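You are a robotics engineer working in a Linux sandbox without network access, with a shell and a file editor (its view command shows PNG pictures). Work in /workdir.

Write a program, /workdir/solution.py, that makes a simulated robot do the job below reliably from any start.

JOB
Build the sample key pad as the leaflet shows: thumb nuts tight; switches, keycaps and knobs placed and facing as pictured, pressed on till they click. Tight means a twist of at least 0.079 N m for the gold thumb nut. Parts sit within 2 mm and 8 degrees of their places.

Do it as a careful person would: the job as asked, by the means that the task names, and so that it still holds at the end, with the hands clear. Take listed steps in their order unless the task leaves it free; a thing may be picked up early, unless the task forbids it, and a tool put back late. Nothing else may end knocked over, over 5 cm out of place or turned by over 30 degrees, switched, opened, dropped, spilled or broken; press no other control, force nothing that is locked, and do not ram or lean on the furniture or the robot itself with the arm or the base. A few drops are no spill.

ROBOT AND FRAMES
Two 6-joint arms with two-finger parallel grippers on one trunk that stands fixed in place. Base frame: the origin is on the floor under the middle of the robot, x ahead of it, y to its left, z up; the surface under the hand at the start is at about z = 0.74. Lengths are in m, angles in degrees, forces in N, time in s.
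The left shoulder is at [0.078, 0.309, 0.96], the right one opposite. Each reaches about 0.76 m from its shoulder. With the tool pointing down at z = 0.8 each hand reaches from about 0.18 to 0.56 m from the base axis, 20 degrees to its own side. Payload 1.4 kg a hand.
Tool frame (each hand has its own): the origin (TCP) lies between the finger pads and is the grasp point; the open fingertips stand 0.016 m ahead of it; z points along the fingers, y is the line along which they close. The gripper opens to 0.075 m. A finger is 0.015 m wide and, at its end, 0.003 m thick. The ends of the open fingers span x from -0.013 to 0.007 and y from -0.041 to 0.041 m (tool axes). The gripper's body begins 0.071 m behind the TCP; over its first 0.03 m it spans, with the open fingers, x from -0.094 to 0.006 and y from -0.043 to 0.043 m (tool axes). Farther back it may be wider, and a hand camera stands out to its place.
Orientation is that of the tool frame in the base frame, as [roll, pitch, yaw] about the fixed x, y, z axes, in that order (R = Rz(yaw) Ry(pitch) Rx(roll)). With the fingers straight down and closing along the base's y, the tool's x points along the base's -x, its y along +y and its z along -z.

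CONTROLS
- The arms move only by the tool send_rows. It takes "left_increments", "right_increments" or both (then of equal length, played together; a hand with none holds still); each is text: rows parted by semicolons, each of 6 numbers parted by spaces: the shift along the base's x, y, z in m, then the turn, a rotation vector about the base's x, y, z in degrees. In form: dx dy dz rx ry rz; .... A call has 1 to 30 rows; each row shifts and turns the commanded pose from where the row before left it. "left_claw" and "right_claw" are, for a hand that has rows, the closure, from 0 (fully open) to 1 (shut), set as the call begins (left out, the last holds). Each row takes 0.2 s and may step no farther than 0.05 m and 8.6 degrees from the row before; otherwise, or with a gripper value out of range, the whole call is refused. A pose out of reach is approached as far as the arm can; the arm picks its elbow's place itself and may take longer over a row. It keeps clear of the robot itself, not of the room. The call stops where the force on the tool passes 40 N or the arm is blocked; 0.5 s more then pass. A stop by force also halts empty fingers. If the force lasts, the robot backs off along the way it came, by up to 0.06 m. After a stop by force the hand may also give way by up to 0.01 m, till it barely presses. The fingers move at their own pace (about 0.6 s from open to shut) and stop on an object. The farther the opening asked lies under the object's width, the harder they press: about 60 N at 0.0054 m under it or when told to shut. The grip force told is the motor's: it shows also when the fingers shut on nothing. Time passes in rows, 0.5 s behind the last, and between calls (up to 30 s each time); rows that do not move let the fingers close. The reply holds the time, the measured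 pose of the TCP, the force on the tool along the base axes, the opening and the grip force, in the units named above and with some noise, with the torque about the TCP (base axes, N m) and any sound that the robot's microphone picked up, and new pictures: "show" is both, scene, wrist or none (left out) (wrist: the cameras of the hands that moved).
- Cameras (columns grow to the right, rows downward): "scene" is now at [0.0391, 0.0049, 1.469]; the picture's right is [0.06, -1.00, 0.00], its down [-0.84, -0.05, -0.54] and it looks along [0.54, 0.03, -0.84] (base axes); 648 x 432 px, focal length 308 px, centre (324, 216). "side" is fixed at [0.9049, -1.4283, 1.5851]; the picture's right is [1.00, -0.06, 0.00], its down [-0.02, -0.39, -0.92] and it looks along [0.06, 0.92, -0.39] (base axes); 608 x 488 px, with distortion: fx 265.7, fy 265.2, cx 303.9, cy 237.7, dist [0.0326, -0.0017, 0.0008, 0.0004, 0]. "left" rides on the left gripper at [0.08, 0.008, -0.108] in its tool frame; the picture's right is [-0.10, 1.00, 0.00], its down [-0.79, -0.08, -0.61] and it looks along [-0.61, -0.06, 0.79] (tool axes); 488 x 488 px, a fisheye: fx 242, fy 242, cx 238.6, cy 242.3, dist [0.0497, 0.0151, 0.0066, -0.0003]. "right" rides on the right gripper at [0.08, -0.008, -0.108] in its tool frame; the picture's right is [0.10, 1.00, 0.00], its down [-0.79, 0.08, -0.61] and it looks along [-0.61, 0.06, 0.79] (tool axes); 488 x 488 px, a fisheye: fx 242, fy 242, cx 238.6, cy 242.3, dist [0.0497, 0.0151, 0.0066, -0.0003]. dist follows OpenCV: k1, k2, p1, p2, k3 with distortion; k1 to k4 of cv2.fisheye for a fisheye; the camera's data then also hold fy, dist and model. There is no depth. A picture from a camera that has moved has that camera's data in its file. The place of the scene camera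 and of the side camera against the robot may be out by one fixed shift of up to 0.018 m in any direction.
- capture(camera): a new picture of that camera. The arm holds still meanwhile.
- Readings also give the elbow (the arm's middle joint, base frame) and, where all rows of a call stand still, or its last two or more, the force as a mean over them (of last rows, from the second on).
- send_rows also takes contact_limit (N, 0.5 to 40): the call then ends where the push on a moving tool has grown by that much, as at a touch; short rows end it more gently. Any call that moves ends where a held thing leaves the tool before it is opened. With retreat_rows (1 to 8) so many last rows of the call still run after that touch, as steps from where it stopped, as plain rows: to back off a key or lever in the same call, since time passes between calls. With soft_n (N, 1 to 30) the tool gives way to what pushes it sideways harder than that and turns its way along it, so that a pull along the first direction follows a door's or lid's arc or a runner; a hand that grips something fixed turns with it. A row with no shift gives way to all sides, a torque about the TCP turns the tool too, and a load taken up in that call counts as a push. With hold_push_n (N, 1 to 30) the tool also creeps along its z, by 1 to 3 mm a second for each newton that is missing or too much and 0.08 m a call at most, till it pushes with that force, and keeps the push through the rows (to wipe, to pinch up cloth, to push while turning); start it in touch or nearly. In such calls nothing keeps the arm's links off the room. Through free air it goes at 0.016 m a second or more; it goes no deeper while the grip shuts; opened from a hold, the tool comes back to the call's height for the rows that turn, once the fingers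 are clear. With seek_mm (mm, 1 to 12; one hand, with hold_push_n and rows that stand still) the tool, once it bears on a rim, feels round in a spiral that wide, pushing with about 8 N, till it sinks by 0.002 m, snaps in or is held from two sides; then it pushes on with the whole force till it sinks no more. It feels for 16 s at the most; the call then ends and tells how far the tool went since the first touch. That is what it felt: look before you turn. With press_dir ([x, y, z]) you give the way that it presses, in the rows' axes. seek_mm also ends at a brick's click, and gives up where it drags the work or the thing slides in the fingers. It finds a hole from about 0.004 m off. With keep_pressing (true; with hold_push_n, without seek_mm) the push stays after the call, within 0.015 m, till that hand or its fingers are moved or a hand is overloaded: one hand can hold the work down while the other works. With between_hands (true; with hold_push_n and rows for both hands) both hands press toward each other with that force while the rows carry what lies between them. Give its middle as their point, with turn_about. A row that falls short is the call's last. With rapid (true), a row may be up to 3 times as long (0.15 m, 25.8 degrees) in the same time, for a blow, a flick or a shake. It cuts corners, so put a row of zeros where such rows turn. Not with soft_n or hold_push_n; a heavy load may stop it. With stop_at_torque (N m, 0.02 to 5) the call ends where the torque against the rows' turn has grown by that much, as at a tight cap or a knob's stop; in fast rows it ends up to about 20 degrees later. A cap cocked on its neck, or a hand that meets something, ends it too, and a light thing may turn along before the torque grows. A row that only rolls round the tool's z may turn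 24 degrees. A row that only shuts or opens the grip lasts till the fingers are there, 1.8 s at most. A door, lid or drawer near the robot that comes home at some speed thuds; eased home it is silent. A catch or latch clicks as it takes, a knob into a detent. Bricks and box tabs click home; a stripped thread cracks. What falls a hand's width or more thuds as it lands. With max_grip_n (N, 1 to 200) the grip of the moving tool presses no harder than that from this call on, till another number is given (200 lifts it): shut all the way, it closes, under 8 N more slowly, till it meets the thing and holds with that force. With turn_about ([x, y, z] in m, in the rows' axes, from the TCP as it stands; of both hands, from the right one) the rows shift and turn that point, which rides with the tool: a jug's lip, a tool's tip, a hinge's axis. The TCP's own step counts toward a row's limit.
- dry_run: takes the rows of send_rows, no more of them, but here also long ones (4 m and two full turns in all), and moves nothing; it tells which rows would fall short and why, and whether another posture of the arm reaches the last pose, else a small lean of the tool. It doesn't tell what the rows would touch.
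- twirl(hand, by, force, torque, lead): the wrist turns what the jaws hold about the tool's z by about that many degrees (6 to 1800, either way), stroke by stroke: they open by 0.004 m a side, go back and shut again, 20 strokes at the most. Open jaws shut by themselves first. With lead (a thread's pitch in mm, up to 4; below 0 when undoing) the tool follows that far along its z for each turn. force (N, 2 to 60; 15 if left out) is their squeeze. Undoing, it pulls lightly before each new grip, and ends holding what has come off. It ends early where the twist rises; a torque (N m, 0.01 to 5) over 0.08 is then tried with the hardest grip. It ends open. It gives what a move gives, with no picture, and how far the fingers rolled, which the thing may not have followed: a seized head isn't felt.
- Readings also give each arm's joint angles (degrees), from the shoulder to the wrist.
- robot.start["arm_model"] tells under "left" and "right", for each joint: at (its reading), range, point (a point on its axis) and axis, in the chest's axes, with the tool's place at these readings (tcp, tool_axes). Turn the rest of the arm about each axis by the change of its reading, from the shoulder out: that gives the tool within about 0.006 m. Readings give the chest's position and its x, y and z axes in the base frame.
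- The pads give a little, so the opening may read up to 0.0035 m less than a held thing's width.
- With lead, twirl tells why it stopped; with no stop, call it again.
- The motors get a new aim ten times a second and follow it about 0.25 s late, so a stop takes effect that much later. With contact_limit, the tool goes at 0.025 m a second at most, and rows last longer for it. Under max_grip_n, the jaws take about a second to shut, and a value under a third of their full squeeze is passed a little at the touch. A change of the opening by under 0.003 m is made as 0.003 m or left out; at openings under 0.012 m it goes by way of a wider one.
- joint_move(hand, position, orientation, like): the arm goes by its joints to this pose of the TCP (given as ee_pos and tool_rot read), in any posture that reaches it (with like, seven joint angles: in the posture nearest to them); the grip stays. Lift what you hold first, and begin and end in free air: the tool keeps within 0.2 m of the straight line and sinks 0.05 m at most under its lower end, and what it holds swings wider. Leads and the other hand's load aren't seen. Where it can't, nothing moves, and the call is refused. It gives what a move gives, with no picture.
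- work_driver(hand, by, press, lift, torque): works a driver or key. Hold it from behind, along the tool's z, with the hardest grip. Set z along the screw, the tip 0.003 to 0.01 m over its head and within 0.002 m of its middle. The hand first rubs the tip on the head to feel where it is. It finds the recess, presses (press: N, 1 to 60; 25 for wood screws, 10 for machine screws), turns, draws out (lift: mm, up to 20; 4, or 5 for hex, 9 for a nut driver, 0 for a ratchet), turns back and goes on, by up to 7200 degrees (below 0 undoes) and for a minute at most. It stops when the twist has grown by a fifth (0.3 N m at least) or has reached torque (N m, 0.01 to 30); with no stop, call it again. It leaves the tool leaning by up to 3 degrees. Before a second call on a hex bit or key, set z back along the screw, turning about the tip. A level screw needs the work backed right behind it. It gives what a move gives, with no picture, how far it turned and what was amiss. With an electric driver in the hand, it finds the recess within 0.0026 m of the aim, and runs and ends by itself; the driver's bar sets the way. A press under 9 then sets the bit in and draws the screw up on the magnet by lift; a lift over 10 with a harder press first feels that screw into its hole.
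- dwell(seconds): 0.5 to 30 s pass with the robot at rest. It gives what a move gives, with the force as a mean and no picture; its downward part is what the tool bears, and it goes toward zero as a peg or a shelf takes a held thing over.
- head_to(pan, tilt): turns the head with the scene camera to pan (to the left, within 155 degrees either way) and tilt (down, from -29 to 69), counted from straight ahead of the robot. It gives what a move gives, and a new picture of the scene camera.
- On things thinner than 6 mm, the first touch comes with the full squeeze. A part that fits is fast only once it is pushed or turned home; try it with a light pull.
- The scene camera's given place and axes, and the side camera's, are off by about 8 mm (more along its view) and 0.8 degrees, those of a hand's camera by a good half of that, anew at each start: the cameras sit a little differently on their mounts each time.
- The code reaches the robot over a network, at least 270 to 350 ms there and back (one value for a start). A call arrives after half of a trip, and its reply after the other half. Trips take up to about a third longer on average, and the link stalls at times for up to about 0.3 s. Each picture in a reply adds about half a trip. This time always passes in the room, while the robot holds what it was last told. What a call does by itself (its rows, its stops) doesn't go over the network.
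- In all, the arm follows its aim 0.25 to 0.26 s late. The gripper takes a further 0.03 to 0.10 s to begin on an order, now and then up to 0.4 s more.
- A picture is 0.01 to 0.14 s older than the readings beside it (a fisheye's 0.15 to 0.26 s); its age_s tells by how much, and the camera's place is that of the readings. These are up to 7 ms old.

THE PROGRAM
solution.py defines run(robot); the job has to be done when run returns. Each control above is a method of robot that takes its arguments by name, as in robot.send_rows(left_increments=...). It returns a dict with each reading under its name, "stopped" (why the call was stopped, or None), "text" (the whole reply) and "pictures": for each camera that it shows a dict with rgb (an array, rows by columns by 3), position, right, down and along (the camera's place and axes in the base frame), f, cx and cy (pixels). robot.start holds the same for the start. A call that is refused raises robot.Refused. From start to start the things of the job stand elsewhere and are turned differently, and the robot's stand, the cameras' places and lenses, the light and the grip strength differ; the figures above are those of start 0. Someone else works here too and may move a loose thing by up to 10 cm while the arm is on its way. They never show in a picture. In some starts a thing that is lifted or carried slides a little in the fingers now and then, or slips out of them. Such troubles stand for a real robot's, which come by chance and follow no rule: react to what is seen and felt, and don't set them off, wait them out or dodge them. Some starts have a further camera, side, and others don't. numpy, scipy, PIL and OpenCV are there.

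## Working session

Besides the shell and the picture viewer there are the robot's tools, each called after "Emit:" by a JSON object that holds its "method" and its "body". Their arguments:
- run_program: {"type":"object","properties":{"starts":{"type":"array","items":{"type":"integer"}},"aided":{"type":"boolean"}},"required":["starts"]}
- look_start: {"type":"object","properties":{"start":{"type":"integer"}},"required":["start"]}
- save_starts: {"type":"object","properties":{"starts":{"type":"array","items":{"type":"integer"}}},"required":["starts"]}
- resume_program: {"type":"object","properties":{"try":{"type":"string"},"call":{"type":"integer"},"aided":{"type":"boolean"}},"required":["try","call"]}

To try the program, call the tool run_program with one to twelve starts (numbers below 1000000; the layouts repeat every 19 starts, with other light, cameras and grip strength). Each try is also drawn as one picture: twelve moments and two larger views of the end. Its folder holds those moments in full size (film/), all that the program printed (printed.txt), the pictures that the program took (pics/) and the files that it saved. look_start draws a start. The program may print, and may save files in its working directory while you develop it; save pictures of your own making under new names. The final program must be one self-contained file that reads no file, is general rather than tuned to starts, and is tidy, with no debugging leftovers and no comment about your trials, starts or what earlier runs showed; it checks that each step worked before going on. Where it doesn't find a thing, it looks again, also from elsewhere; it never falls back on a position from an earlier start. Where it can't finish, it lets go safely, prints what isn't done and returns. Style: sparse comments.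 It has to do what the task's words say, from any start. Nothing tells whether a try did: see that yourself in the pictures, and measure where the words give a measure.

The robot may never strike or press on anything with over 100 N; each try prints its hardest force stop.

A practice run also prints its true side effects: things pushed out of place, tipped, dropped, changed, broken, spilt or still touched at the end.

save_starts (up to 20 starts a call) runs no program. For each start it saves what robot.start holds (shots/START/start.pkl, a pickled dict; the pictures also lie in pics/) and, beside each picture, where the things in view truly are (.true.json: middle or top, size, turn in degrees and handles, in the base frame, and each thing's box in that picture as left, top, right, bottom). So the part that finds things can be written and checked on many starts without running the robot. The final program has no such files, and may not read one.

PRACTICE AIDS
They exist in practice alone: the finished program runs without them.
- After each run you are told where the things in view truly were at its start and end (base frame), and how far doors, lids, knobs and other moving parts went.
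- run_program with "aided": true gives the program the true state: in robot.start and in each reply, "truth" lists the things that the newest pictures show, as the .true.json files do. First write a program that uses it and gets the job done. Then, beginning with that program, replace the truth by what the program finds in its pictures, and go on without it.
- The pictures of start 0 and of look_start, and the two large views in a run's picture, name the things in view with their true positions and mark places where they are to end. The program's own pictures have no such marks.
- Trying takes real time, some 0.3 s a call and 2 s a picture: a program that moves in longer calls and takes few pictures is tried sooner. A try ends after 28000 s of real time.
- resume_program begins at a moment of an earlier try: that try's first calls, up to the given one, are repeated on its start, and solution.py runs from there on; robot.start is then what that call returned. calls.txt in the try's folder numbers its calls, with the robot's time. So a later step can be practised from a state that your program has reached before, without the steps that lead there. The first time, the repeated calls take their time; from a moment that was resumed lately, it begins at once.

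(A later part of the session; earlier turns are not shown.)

```bash
cd /workdir; ls; wc -l src/*.py exp/*.py; cat src/a_geo.py src/b_shapes.py
```

```text
__pycache__
an1.py
an2.py
an3.py
an4.py
an5.py
an6.py
an7.py
build.sh
dev.py
dv.py
e.py
exp
exp_head.py
fit_base.pkl
fit_board.pkl
fit_plate.pkl
fitdims.py
geo.py
kin.py
lay.py
lib.py
lib.sh
mod0.py
o1
o1.txt
o2
o2.txt
padviews.pkl
pics
runs
shots
solution.py
src
start0
t1.py
t2.py
t3.py
t4.py
t5.py
t6.py
t7.py
t8.py
t9.py
tab.py
v
vz.py
   66 src/a_geo.py
  169 src/b_shapes.py
  142 src/c_view.py
  279 src/d_arm.py
   61 src/e_world.py
   60 src/f_plan.py
  134 src/g_bench.py
   20 exp/e1.py
   37 exp/e2.py
   92 exp/h1.py
  146 exp/h2.py
   22 exp/survey.py
  258 exp/x.py
 1486 total
import cv2
import numpy as np
from scipy.spatial import ConvexHull
from scipy.spatial.transform import Rotation

MM = 1e-3
UP = np.array([0., 0., 1.])
TABLE = 0.74


def turn(w):
    t = np.sqrt(np.dot(w, w))
    if t < 1e-12:
        return np.eye(3)
    K = np.array([[0, -w[2], w[1]], [w[2], 0, -w[0]], [-w[1], w[0], 0]]) / t
    return np.eye(3) + np.sin(t) * K + (1 - np.cos(t)) * K @ K


def rotvec(R):
    return Rotation.from_matrix(R).as_rotvec()


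def rx(deg):
    return turn([np.radians(deg), 0, 0])


def ry(deg):
    return turn([0, np.radians(deg), 0])


def rz(deg):
    return turn([0, 0, np.radians(deg)])


def pose(p=(0, 0, 0), R=np.eye(3)):
    T = np.eye(4)
    T[:3, :3], T[:3, 3] = R, p
    return T


def inv(T):
    return pose(-T[:3, :3].T @ T[:3, 3], T[:3, :3].T)


def carry(T, X):
    return np.asarray(X) @ T[:3, :3].T + T[:3, 3]


def nudge(T, d):
    """T moved by d = (shift, rotation vector) in its own axes."""
    return T @ pose(d[:3], turn(d[3:]))


def offset(A, B):
    """The d for which nudge(A, d) is B."""
    D = inv(A) @ B
    return np.r_[D[:3, 3], rotvec(D[:3, :3])]


def unit(v):
    v = np.asarray(v, float)
    return v / np.maximum(np.linalg.norm(v, axis=-1, keepdims=True), 1e-12)


def yaw_of(T):
    return np.degrees(np.arctan2(T[1, 0], T[0, 0]))


# ---------------------------------------------------------------- shapes (drawn in mm)

def square(a, b=None, x=0, y=0):
    b = a if b is None else b
    return np.array([[-a, -b], [a, -b], [a, b], [-a, b]]) / 2 + [x, y]


def circle(d, x=0, y=0, n=24):
    t = np.arange(n) * 2 * np.pi / n
    return d / 2 * np.c_[np.cos(t), np.sin(t)] + [x, y]


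def rounded(a, b, r):
    arc = circle(2 * r, n=12)
    return np.vstack([arc[np.arange(k, k + 4) % 12] + c
                      for k, c in zip((6, 9, 0, 3), square(a - 2 * r, b - 2 * r))])


class Shape:
    """Points along the edges of a thing, and the convex solids that hide what lies behind it."""

    def __init__(self, step=2):
        self.step, self.solids = step * MM, []
        self.points, self.along, self.face1, self.face2 = (np.zeros((0, 3)) for _ in range(4))
        self.smooth = np.zeros(0, bool)

    def edge(self, a, b, face1, face2, smooth=False):
        n = max(1, round(np.linalg.norm(b - a) / self.step))
        self.points = np.vstack([self.points, a + np.outer((np.arange(n) + .5) / n, b - a)])
        self.along = np.vstack([self.along, np.tile(unit(b - a), (n, 1))])
        self.face1 = np.vstack([self.face1, np.tile(face1, (n, 1))])
        self.face2 = np.vstack([self.face2, np.tile(face2, (n, 1))])
        self.smooth = np.r_[self.smooth, np.full(n, smooth)]

    def loft(self, *rings, smooth=False, edges=True, solid=True, soft=()):
        """A convex body through (height, outline) rings; soft rings show only in silhouette."""
        V = [np.c_[ring, np.full(len(ring), z)] * MM for z, ring in rings]
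        n = len(V[0])
        sides = [unit(np.cross(np.roll(a, -1, 0) - a, b - a)) for a, b in zip(V, V[1:])]
        faces = [np.tile(-UP, (n, 1))] + sides + [np.tile(UP, (n, 1))]
        for k, v in enumerate(V if edges else []):
            for i in range(n):
                self.edge(v[i], v[(i + 1) % n], faces[k][i], faces[k + 1][i], k in soft)
                if k:
                    self.edge(V[k - 1][i], v[i], sides[k - 1][i - 1], sides[k - 1][i], smooth)
        if solid:
            normals, corners = np.vstack(sides + [UP, -UP]), np.vstack(V)
            self.solids.append((normals, (corners @ normals.T).max(0), corners))
        return self

    def prism(self, z0, z1, outline, **kw):
        return self.loft((z0, outline), (z1, outline), **kw)

    def mark(self, z, outline, face=UP):
        v = np.c_[outline, np.full(len(outline), z)] * MM
        for i in range(len(v)):
            self.edge(v[i - 1], v[i], face, face)
        return self

    def add(self, other, T=np.eye(4)):
        R = T[:3, :3]
        self.points = np.vstack([self.points, carry(T, other.points)])
        for name in ('along', 'face1', 'face2'):
            setattr(self, name, np.vstack([getattr(self, name), getattr(other, name) @ R.T]))
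        self.smooth = np.r_[self.smooth, other.smooth]
        self.solids += moved(other.solids, T)
        return self

    def corners(self):
        return np.vstack([s[2] for s in self.solids])


def moved(solids, T):
    R = T[:3, :3]
    return [(A @ R.T, b + A @ R.T @ T[:3, 3], carry(T, V)) for A, b, V in solids]


def hidden(solids, X, grow=0.):
    """Which points X the solids hide from the origin."""
    out, rays = np.zeros(len(X), bool), unit(X)
    for A, b, V in solids:
        axis = unit(V.mean(0))
        cone = np.arccos((unit(V) @ axis).min()) + .05
        i = np.flatnonzero(~out & (rays @ axis > np.cos(cone)))
        slope = X[i] @ A.T
        t = (b + grow) / np.where(np.abs(slope) < 1e-12, 1e-12, slope)
        out[i] = np.where(slope < 0, t, 0).max(1).clip(0) < np.where(slope >= 0, t, 1).min(1).clip(None, 1)
    return out


STUDS, SHAFTS = (-85, 85), (28, 56)
KEYS = tuple(-58 + 19.05 * k for k in range(4))
DECK, RAILS, STUD_TOP = 12, 16, 30
BOARD_THICK, PLATE_THICK, SHAFT_TOP = 1.6, 5, 19.6
PLATE_TOP = RAILS + BOARD_THICK + PLATE_THICK


def base_shape():
    s = Shape().prism(2, DECK, rounded(189.4, 49.8, 5), smooth=True)
    for x in STUDS:
        s.prism(DECK, RAILS, square(140, 5, 0, np.sign(x) * 14))
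        s.prism(DECK, RAILS, circle(9.5, x, n=6))
        s.prism(RAILS, STUD_TOP - .5, circle(4, x, n=12), smooth=True)
    return s.mark(DECK, square(60, 6.2, -50, -21.9))


def board_shape():
    s = Shape().prism(0, BOARD_THICK, square(186, 44), soft=(0,))
    for x in STUDS:
        s.mark(BOARD_THICK, circle(4.7, x, n=8)).mark(BOARD_THICK, circle(9.4, x, n=16))
    for x in KEYS:
        s.mark(BOARD_THICK, circle(3.5, x, n=8)).mark(BOARD_THICK, circle(8.2, x, n=16))
    for x in SHAFTS:
        s.prism(BOARD_THICK, 7.6, square(12, x=x))
        s.prism(7.6, SHAFT_TOP - .5, circle(5.9, x, n=12), smooth=True)
    return s


def plate_shape():
    s = Shape().prism(0, PLATE_THICK, square(188, 46), solid=False)
    holes = sorted([(x, 4.6) for x in STUDS] + [(x, 14.3) for x in KEYS] + [(x, 14.7) for x in SHAFTS])
    for x, size in holes:
        s.mark(PLATE_THICK, square(size, x=x) if size > 5 else circle(size, x, n=8))
    for x in KEYS:
        s.mark(PLATE_THICK, square(14, 7, x, -16.5))
    ends = [-94] + [x + side * size / 2 for x, size in holes for side in (-1, 1)] + [94]
    bars = [square(b - a, 16, (a + b) / 2) for a, b in zip(ends[::2], ends[1::2])]
    bars += [square(188, 15.8, 0, side * 15.1) for side in (-1, 1)]
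    bars += [square(6, 6, x, side * 5.3) for x in STUDS for side in (-1, 1)]
    for bar in bars:
        s.prism(0, PLATE_THICK, bar, edges=False)
    return s


def switch_shape():
    s = Shape(1).prism(0, 4, square(13.7))
    s.loft((4, square(15.4)), (8.7, square(15.4)), (10.8, square(13.6)), soft=(1,))
    return s.prism(10.8, 14.7, square(4, 1.3)).prism(10.8, 14.7, square(1.3, 4))


def cap_shape():
    return Shape(1).loft((0, square(17.9)), (7, square(17.9)), (10.3, square(14.5)), soft=(1,))


def nut_shape():
    return Shape(1).prism(0, 13.6, circle(13.5, n=32), smooth=True)


def knob_shape():
    return Shape(1).loft((0, circle(18, n=40)), (15.2, circle(17.9, n=40)), (16, circle(16.2, n=40)),
                         smooth=True, soft=(1,))


def hand_shape(width, edges=False):
    """The fingers at this opening, and the gripper's body, in the tool frame."""
    s = Shape(1)
    for side in (-1, 1):
        def ring(z, far, near, thick):
            return z, square(near - far, thick, (near + far) / 2, side * (width / MM + thick) / 2)
        knee, root = ring(-10.8, -25.6, 6.5, 7.6), ring(-30, -32.7, 7.1, 14.8)
        s.loft(knee, ring(16, -5.3, 6.5, 2.7), edges=edges, smooth=True, soft=(0, 1))
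        s.loft(root, knee, edges=False).loft(ring(-66, -80, 10, 34), root, edges=False)
    return s.prism(-200, -55, square(108, 150, -42), edges=False)


SHAPES = dict(base=base_shape(), board=board_shape(), plate=plate_shape(), switch=switch_shape(),
              cap=cap_shape(), nut=nut_shape(), knob=knob_shape())
```

```bash
cd /workdir; cat src/c_view.py src/d_arm.py
```

```text
# ---------------------------------------------------------------- pictures

GAMMA = 1.5


def spread(shift, tilt, yaw=None, height=None):
    """Standard deviations of a pose: mm, and degrees."""
    return np.r_[np.array([shift, shift, shift if height is None else height]) * MM,
                 np.radians([tilt, tilt, tilt if yaw is None else yaw])]


class Fit:
    def __init__(self, T, info=np.zeros((6, 6)), quality=0., count=0):
        self.T, self.info, self.quality, self.count = T, info, quality, count


class View:
    """A picture of a hand camera. Poses here are in the camera's frame."""

    def __init__(self, picture):
        self.rgb = picture['rgb'].astype(np.float32)
        self.f = np.array([picture['f'], picture.get('fy', picture['f'])])
        self.centre = np.array([picture['cx'], picture['cy']])
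        self.dist = np.asarray(picture.get('dist', np.zeros(4)))
        axes = np.array([picture[k] for k in ('right', 'down', 'along')]).T
        self.told = pose(picture['position'], Rotation.from_matrix(axes).as_matrix())
        self.size = np.array(self.rgb.shape[1::-1])
        self.gain = 130 / max(np.median(self.rgb[20:200, 120:370, 1]), 30)
        self.soft = cv2.GaussianBlur((self.rgb * self.gain / 130) ** GAMMA, (0, 0), .6)
        self.slopes = {}

    def stretch(self, t):
        k, t2 = self.dist, t * t
        return t * (1 + t2 * (k[0] + t2 * (k[1] + t2 * (k[2] + t2 * k[3]))))

    def project(self, X):
        r = np.maximum(np.hypot(X[..., 0], X[..., 1]), 1e-12)
        return self.centre + self.f * X[..., :2] * (self.stretch(np.arctan2(r, X[..., 2])) / r)[..., None]

    def rays(self, uv):
        p = (np.asarray(uv, float) - self.centre) / self.f
        angles = np.linspace(0, 1.4, 500)
        t = np.interp(np.linalg.norm(p, axis=-1), self.stretch(angles), angles)[..., None]
        return np.concatenate([unit(p) * np.sin(t), np.cos(t)], -1)

    def inside(self, uv, margin=4):
        return ((uv > margin) & (uv < self.size - 1 - margin)).all(-1) & \
            (np.linalg.norm((uv - self.centre) / self.f, axis=-1) < 1.12)

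    def sample(self, image, uv, how=cv2.INTER_LINEAR):
        uv = uv.astype(np.float32)
        return cv2.remap(image, uv[..., 0], uv[..., 1], how, borderMode=cv2.BORDER_REPLICATE)

    def visible(self, shape, T, blockers):
        eye = unit(inv(T)[:3, 3] - shape.points)
        a, b = (eye * shape.face1).sum(1), (eye * shape.face2).sum(1)
        i = np.flatnonzero(np.where(shape.smooth, a * b < 0, np.maximum(a, b) > .08))
        i = i[self.inside(self.project(carry(T, shape.points[i])))]
        i = i[~hidden(blockers, carry(T, shape.points[i]), .7 * MM)]
        return i[~hidden(moved(shape.solids, T), carry(T, shape.points[i]), -.1 * MM)]

    def outline(self, shape, T, i):
        """Pixels, edge normals and the pixels' derivatives by the pose."""
        P = shape.points[i]
        moves = [shape.along[i]] + [np.broadcast_to(e, P.shape) for e in np.eye(3)] + \
            [np.cross(e, P) for e in np.eye(3)]
        uv = self.project(carry(T, P))
        d = (self.project(carry(T, P + 1e-5 * np.array(moves))) - uv) / 1e-5
        return uv, unit(d[0])[:, ::-1] * [-1, 1], d[1:].transpose(1, 2, 0)

    def nearest_edges(self, uv, normal, reach):
        steps = np.arange(-reach - 1, reach + 1.01, .5)
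        line = uv[:, None] + steps[:, None] * normal[:, None]
        side = (normal[:, ::-1] * [-1, 1])[:, None]
        profile = sum(self.sample(self.soft, line + k * side, cv2.INTER_CUBIC) for k in (-1, 0, 1)) / 3
        slope = np.linalg.norm(profile[:, 2:] - profile[:, :-2], axis=2)
        strength = slope[:, 1:-1] * 130 / GAMMA / (profile[:, 2:-2].max(2).clip(0) + .1) ** (1 - 1 / GAMMA)
        peak = (slope[:, 1:-1] >= slope[:, :-2]) & (slope[:, 1:-1] > slope[:, 2:])
        score = peak * np.minimum(strength, 25) * np.exp(-.5 * (steps[2:-2] / (.6 * reach)) ** 2)
        row, j = np.arange(len(uv)), score.argmax(1)
        a, b, c = (slope[row, j + k] for k in range(3))
        weight = peak[row, j] * np.clip((strength[row, j] - 3) / 10, 0, 1)
        return steps[j + 2] + (.25 * (a - c) / np.minimum(a - 2 * b + c, -1e-9)).clip(-.3, .3), weight

    def refine(self, shape, T, prior, sigma, blockers, reaches=(3, 2, 1.5, 1.5)):
        stiff = np.diag(1 / sigma ** 2)
        for k, reach in enumerate(reaches):
            if k % 2 == 0:
                i = self.visible(shape, T, blockers)
            if len(i) < 12:
                return Fit(T)
            uv, normal, J = self.outline(shape, T, i)
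            J = np.einsum('na,nak->nk', normal, J)
            gap, sure = self.nearest_edges(uv, normal, reach)
            d, off = np.zeros(6), offset(prior, T)
            for _ in range(4):
                w = sure / (1 + ((gap - J @ d) / (.3 * reach)) ** 2) ** 2 / .4 ** 2
                info = (J.T * w) @ J
                d = np.linalg.solve(info + stiff, (J.T * w) @ gap - stiff @ off)
            T = nudge(T, d)
        hits = sure * np.exp(-.5 * ((gap - J @ d) / .5) ** 2)
        return Fit(T, info, float(hits.mean()), len(i))

    def slope_image(self, blur):
        if blur not in self.slopes:
            g = cv2.GaussianBlur(self.rgb * self.gain, (0, 0), blur) * blur / 8
            self.slopes[blur] = cv2.Sobel(g, cv2.CV_32F, 1, 0), cv2.Sobel(g, cv2.CV_32F, 0, 1)
        return self.slopes[blur]

    def guesses(self, shape, T, sigma, blockers, keep):
        """The poses about T whose edges best fall on the picture's."""
        i = self.visible(shape, T, blockers)
        if len(i) < 12:
            return []
        rng = np.random.default_rng(0)
        uv, normal, J = self.outline(shape, T, rng.permutation(i)[:120])
        normal = normal.astype(np.float32)
        J = (J * sigma).astype(np.float32)
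        swing = np.sqrt((J ** 2).sum(1).mean(0))
        best = np.zeros((1, 6))
        for blur, jitter in ((2., np.ones(6) * 1.2), (2., 2.5 / swing), (1., 1.2 / swing), (1., .7 / swing)):
            jitter = np.minimum(jitter, 1.2 if len(best) == 1 else .6)
            count = 1200 if len(best) == 1 else 20
            d = np.vstack([best, np.repeat(best, count, 0) + rng.normal(size=(len(best) * count, 6)) * jitter])
            at = uv + (J.reshape(-1, 6) @ d.T.astype(np.float32)).T.reshape(len(d), -1, 2)
            gx, gy = (self.sample(g, at, cv2.INTER_NEAREST) for g in self.slope_image(blur))
            across = gx * normal[:, :1] + gy * normal[:, 1:]
            score = np.sqrt(np.einsum('abc,abc->ab', across, across)).clip(0, 12).mean(1)
            best = d[np.argsort(-score + .03 * (d ** 2).sum(1))[:30]]
        apart = []
        for d in best:
            if all(np.linalg.norm((d - e) * swing) > 1.5 for e in apart):
                apart.append(d)
        return [nudge(T, d * sigma) for d in apart[:keep]]

    def locate(self, shape, T, sigma, blockers, keep=3):
        """The best fit of the shape near T, which is known to within sigma."""
        starts = [T] + self.guesses(shape, T, sigma, blockers, keep)
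        fits = [self.refine(shape, S, T, sigma, blockers) for S in starts]
        return max(fits, key=lambda f: f.quality - .004 * ((offset(T, f.T) / sigma) ** 2).sum())


# ---------------------------------------------------------------- arms

JOINTS = [0, 1, 3, 4, 5, 6]
DOWN = np.diag([-1., 1., -1.])
TIP = np.array([2, 0, 16]) * MM
OPEN = 0.075
CAL_SIGMA = np.r_[np.radians([1.5, 1.5, 2, 4, 2, 2.5]), np.radians([3, 3, 5]), [3 * MM] * 3, np.radians([.5] * 3)]
CRUISE = TABLE + .11
LAG, SCATTER = np.radians([[.2, .6, .33, .15, .37, .33], [.12, .15, .2, .15, .1, .16]])
RUN_UP = np.radians(.8)
SUBSETS = np.array([[k >> j & 1 for j in range(6)] for k in range(1, 64)])


def facing(heading, pitch=0, roll=0):
    """Fingers down, the camera behind them as seen along the heading; pitch swings them forward."""
    return rz(heading) @ ry(-pitch) @ rx(roll) @ DOWN


def lifted(T, dz):
    return pose(dz * UP) @ T


class Stuck(Exception):
    """A step did not work out."""


class Arm:
    """Joint angles are as read; tool and camera poses are the true ones, by the calibration."""

    def __init__(self, robot, side):
        self.robot, self.side, self.sign = robot, side, 1 if side == 'left' else -1
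        start = robot.start
        model, chest = start['arm_model'][side], np.array(start['chest position'])
        self.home, self.limits = np.radians(model['at'])[JOINTS], np.radians(model['range'])[JOINTS]
        self.pivots, self.axes = np.array(model['point'])[JOINTS] + chest, unit(np.array(model['axis'])[JOINTS])
        self.flange = pose(model['tcp'] + chest, Rotation.from_matrix(np.transpose(model['tool_axes'])).as_matrix())
        self.read(start)
        self.mount = inv(self.chain(self.q)[0]) @ View(start['pictures'][side]).told
        self.grip = inv(self.mount)
        self.cal = np.zeros(15)
        self.held = self.hold = None
        self.believe(self.q)

    def chain(self, q):
        R, t, pivots, axes = np.eye(3), np.zeros(3), np.zeros((6, 3)), np.zeros((6, 3))
        for j in range(6):
            pivots[j], axes[j] = R @ self.pivots[j] + t, R @ self.axes[j]
            R = R @ turn(self.axes[j] * (q[j] - self.home[j]))
            t = pivots[j] - R @ self.pivots[j]
        return pose(t, R) @ self.flange, pivots, axes

    def levers(self, q):
        """How gravity loads the shoulder, the elbow and the wrist."""
        T, pivots, axes = self.chain(q)
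        return np.cross(axes[1:4], carry(T, [-.03, 0, -.1]) - pivots[1:4])[:, 2] + [.3, .2, 0]

    def bent(self, q, levers=None):
        return q + self.cal[:6] + np.r_[0, self.cal[6:9] * (self.levers(q) if levers is None else levers), 0, 0]

    def camera(self, q):
        return nudge(self.chain(self.bent(q))[0] @ self.mount, self.cal[9:])

    def tool(self, q=None):
        return self.camera(self.q if q is None else q) @ self.grip

    def nominal(self, T, q):
        """Joint angles near q that put the uncalibrated tool at T, or None."""
        q = q.copy()
        for _ in range(25):
            now, pivots, axes = self.chain(q)
            error = np.r_[T[:3, 3] - now[:3, 3], rotvec(T[:3, :3] @ now[:3, :3].T)]
            if np.abs(error).max() < 1e-6:
                return q
            J = np.vstack([np.cross(axes, now[:3, 3] - pivots).T, axes.T])
            step = np.linalg.solve(J.T @ J + 1e-7 * np.eye(6), J.T @ error)
            q += step * min(1, .5 / np.abs(step).max())
            q[2] = max(q[2], np.radians(16))
        return None

    def solve(self, T, seed=None):
        """Joint angles that put the true tool at T, or None."""
        goal = T @ inv(nudge(self.mount, self.cal[9:]) @ self.grip)
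        if seed is None:
            wrist = carry(goal, [-.044, 0, -.165]) - self.pivots[0]
            if np.hypot(*wrist[:2]) > .62:
                return None
            heading = np.arctan2(wrist[1], wrist[0])
            local = turn(-heading * UP) @ goal[:3, :3]
            roll = np.arctan2(local[1, 0], local[1, 1])
            seed = np.r_[-self.sign * heading, np.radians([40, 70, 55, 90]), self.sign * -roll]
        bent = self.nominal(goal, seed)
        if bent is None:
            return None
        q = bent - self.cal[:6]
        for _ in range(2):
            q = q + bent - self.bent(q)
        return q

    def slack(self, q):
        """Degrees to the nearest joint limit or to the stretched elbow."""
        return np.degrees(min((q - self.limits[:, 0]).min(), (self.limits[:, 1] - q).min(), q[2] - np.radians(18)))

    def reaches(self, T, margin=5):
        """The joint angles for T if it is safely within reach and clear of the bench and the stand."""
        body = carry(T, [[.085, 0, -.11], [-.094, .06, -.07], [-.094, -.06, -.07], [0, .07, -.07], [0, -.07, -.07]])
        if (body[:, 2] < TABLE + .022).any() or ((body[:, 0] < .21) & (body[:, 2] < .9)).any():
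            return None
        q = self.solve(T)
        return q if q is not None and self.slack(q) > margin else None

    def read(self, reply):
        self.reply, name = reply, self.side + '_'
        q = np.radians(reply[name + 'joint angles'])[JOINTS]
        T, pivots, axes = self.chain(q)
        R = Rotation.from_euler('xyz', reply[name + 'tool_rot'], degrees=True).as_matrix()
        J = np.vstack([np.cross(axes, T[:3, 3] - pivots).T * 15, axes.T, np.eye(6)])
        error = np.r_[(reply[name + 'ee_pos'] - T[:3, 3]) * 15, rotvec(R @ T[:3, :3].T), np.zeros(6)]
        self.q = q + np.linalg.lstsq(J, error, rcond=None)[0]
        self.width, self.force = reply[name + 'width'], np.array(reply[name + 'ft_force'])

    def send(self, commands, claw=None, **options):
        """Play joint-space commands as rows. Returns the text of the replies."""
        rows, text, pace = [], '', 3 if options.get('rapid') else 1
        for q in commands:
            T = self.chain(q)[0]
            while True:
                step = np.r_[(T - self.aim)[:3, 3], np.degrees(rotvec(T[:3, :3] @ self.aim[:3, :3].T))]
                n = int(max(np.linalg.norm(step[:3]) / .048, np.linalg.norm(step[3:]) / 8.4) / pace) + 1
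                step = np.r_[(step[:3] / n).round(4), (step[3:] / n).round(2)]  # the robot keeps no more digits
                self.aim = pose(self.aim[:3, 3] + step[:3], turn(np.radians(step[3:])) @ self.aim[:3, :3])
                rows.append(' '.join('%.4f' % v for v in step))
                if n == 1:
                    break
        self.command = commands[-1].copy()
        if claw is not None:
            options[self.side + '_claw'] = float(np.clip(1 - claw / OPEN, 0, 1))
        for k in range(0, len(rows), 30):
            options[self.side + '_increments'] = ';'.join(rows[k:k + 30])
            self.read(self.robot.send_rows(**options))
            text += self.reply['text']
            if self.reply['stopped'] or 'out of reach' in text:
                self.believe(self.q)
                break
        return text

    def believe(self, command):
        self.command, self.aim = command.copy(), self.chain(command)[0]

    def path(self, q, T, step):
        """Joint angles on a way from q to T that does not dip under the straight line."""
        goal = self.solve(T)
        if goal is None or self.slack(goal) < 0:
            raise Stuck('the %s arm cannot reach there' % self.side)
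        now, far = self.tool(q), np.degrees(np.abs(goal - q).max())
        d = offset(now, T)
        n = int(max(np.linalg.norm(d[:3]) / step, far / 7.5)) + 1
        way = []
        for s in np.arange(1, n) / n:
            between = q + s * (goal - q)
            S = nudge(now, s * d) if far < 25 else self.tool(between)
            S[2, 3] = max(S[2, 3], now[2, 3] + s * (T[2, 3] - now[2, 3]))
            better = self.solve(S, between)
            way.append(between if better is None or self.slack(better) < 0 else better)
        return way + [goal]

    def lead(self, way):
        """Commands that run ahead of the way by what friction holds each joint back."""
        commands, last, play = [], self.q, np.zeros(6)
        for q in way:
            play = np.clip(play + (q - last) / np.radians(.25), -1, 1)
            commands.append(q + play * LAG)
            last = q
        return commands

    def go(self, *poses, step=.03, **options):
        """Move through the poses in free air."""
        way = [self.q]
        for T in poses:
            way += self.path(way[-1], T, step)
        commands = self.lead(way[1:])
        text = self.send(commands + commands[-1:], **options)
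        if self.reply['stopped'] or 'out of reach' in text:
            raise Stuck('the %s arm was stopped on its way' % self.side)
        return text

    def bearing(self, point):
        return np.degrees(np.arctan2(*(point[:2] - self.pivots[0, :2])[::-1]))

    def viewpoint(self, point, swing, lean=0, height=.23):
        """A pose within reach that has the point in the clear part of the picture, or None."""
        bearing = self.bearing(point)
        for more in range(0, 50, 5):
            R = rz(bearing) @ ry(-lean - more) @ facing(swing * self.sign)
            sight = R @ unit([-.17, 0, 1])
            T = pose(point + sight * height / sight[2] - R @ self.mount[:3, 3], R)
            if self.reaches(T) is not None:
                return T
        return None

    def above(self, T, height):
        """T raised to the height, and drawn in toward the shoulder as far as need be."""
        S = lifted(T, max(0, height - T[2, 3]))
        inward = unit((self.pivots[0] - T[:3, 3]) * [1, 1, 0])
        for k in range(12):
            if self.reaches(pose(k * .01 * inward) @ S, 2) is not None:
                return pose(k * .01 * inward) @ S
        return S

    def travel(self, T, height=CRUISE, **options):
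        """Up, across and down to T."""
        now = self.tool()
        d = offset(now, T)
        near = np.hypot(*(T - now)[:2, 3]) < .02 and np.linalg.norm(d[3:]) < .15
        way = [] if near else [self.above(S, height) for S in (now, T) if S[2, 3] < height - .005]
        return self.go(*way, T, **options)

    def park(self):
        T = pose([.26, self.sign * .42, .97], facing(self.sign * 20))
        if np.linalg.norm((self.tool() - T)[:3, 3]) > .04:
            self.travel(T, step=.045)

    def miss(self, T, points):
        return carry(T, points) - carry(self.tool(), points)

    def settle(self, T, across=.5, height=1., tilt=1., points=(TIP,), tries=8):
        """Bring the tool points within so many mm of their places at T, and the tool within so many degrees.

        A joint cannot creep: it backs off and comes again, landing a little differently each time.
        So as few joints as possible are moved, while friction holds the others.
        """
        scale = np.r_[np.tile([across, across, height], len(points)) * MM, np.radians([tilt] * 3)]
        lag = LAG.copy()
        for left in range(tries, -1, -1):
            now = self.tool()
            error = np.r_[self.miss(T, points).ravel(), rotvec(T[:3, :3] @ now[:3, :3].T)] / scale
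            parts = error.reshape(-1, 3)
            if np.hypot(parts[:, 0], parts[:, 1]).max() < 1 and np.abs(parts[:, 2]).max() < 1:
                return True
            if not left:
                return False
            _, pivots, axes = self.chain(self.bent(self.q))
            J = np.vstack([np.cross(axes, p - pivots).T for p in carry(now, points)] + [axes.T]) / scale[:, None]
            plans = []
            for moving in SUBSETS:
                dq = np.linalg.lstsq(J * moving, error, rcond=None)[0] * moving
                plans.append((((error - J @ dq) ** 2).sum() + .25 * ((J * moving * SCATTER) ** 2).sum(), moving, dq))
            _, moving, dq = min(plans, key=lambda plan: plan[0])
            rise = J[2:-3:3].sum(0)
            way = moving * np.where(np.abs(rise) * height > 60, -np.sign(rise), np.where(dq < 0, -1, 1))
            start = way * np.maximum(way * dq + 2 * LAG * (way * dq < RUN_UP), RUN_UP + 2 * LAG)
            goal = self.q + dq + way * lag
            self.send([goal - start * s for s in (1, 1, .7, .4, .2, 0, 0)])
            lag += .4 * moving * (way * (self.command - self.q) - lag)

    def jaws(self, width, force=200):
        self.send([self.q] * 2, claw=width, max_grip_n=force)

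    def snap(self):
        view = View(self.robot.capture(camera=self.side)['pictures'][self.side])
        view.arm, view.q = self, self.q
        view.hand = moved(hand_shape(self.width).solids, self.grip)
        return view

    def find_fingers(self, views):
        """Where the open fingers are in the camera's frame."""
        shape, sigma = hand_shape(self.width, edges=True), spread(4, .05)
        tips = Shape().add(shape)
        keep = shape.points[:, 2] > 13 * MM
        for name in ('points', 'along', 'face1', 'face2', 'smooth'):
            setattr(tips, name, np.repeat(getattr(shape, name)[keep], 2, 0))
        tips.solids = []
        shape.add(tips)
        fits = sorted((v.locate(shape, inv(self.mount), sigma, [], 6) for v in views), key=lambda f: -f.quality)
        good = [offset(inv(self.mount), f.T) for f in fits if f.quality > fits[0].quality - .1]
        self.grip = nudge(inv(self.mount), np.median(good, 0))
        for view in views:
            view.hand = moved(hand_shape(self.width).solids, self.grip)
```

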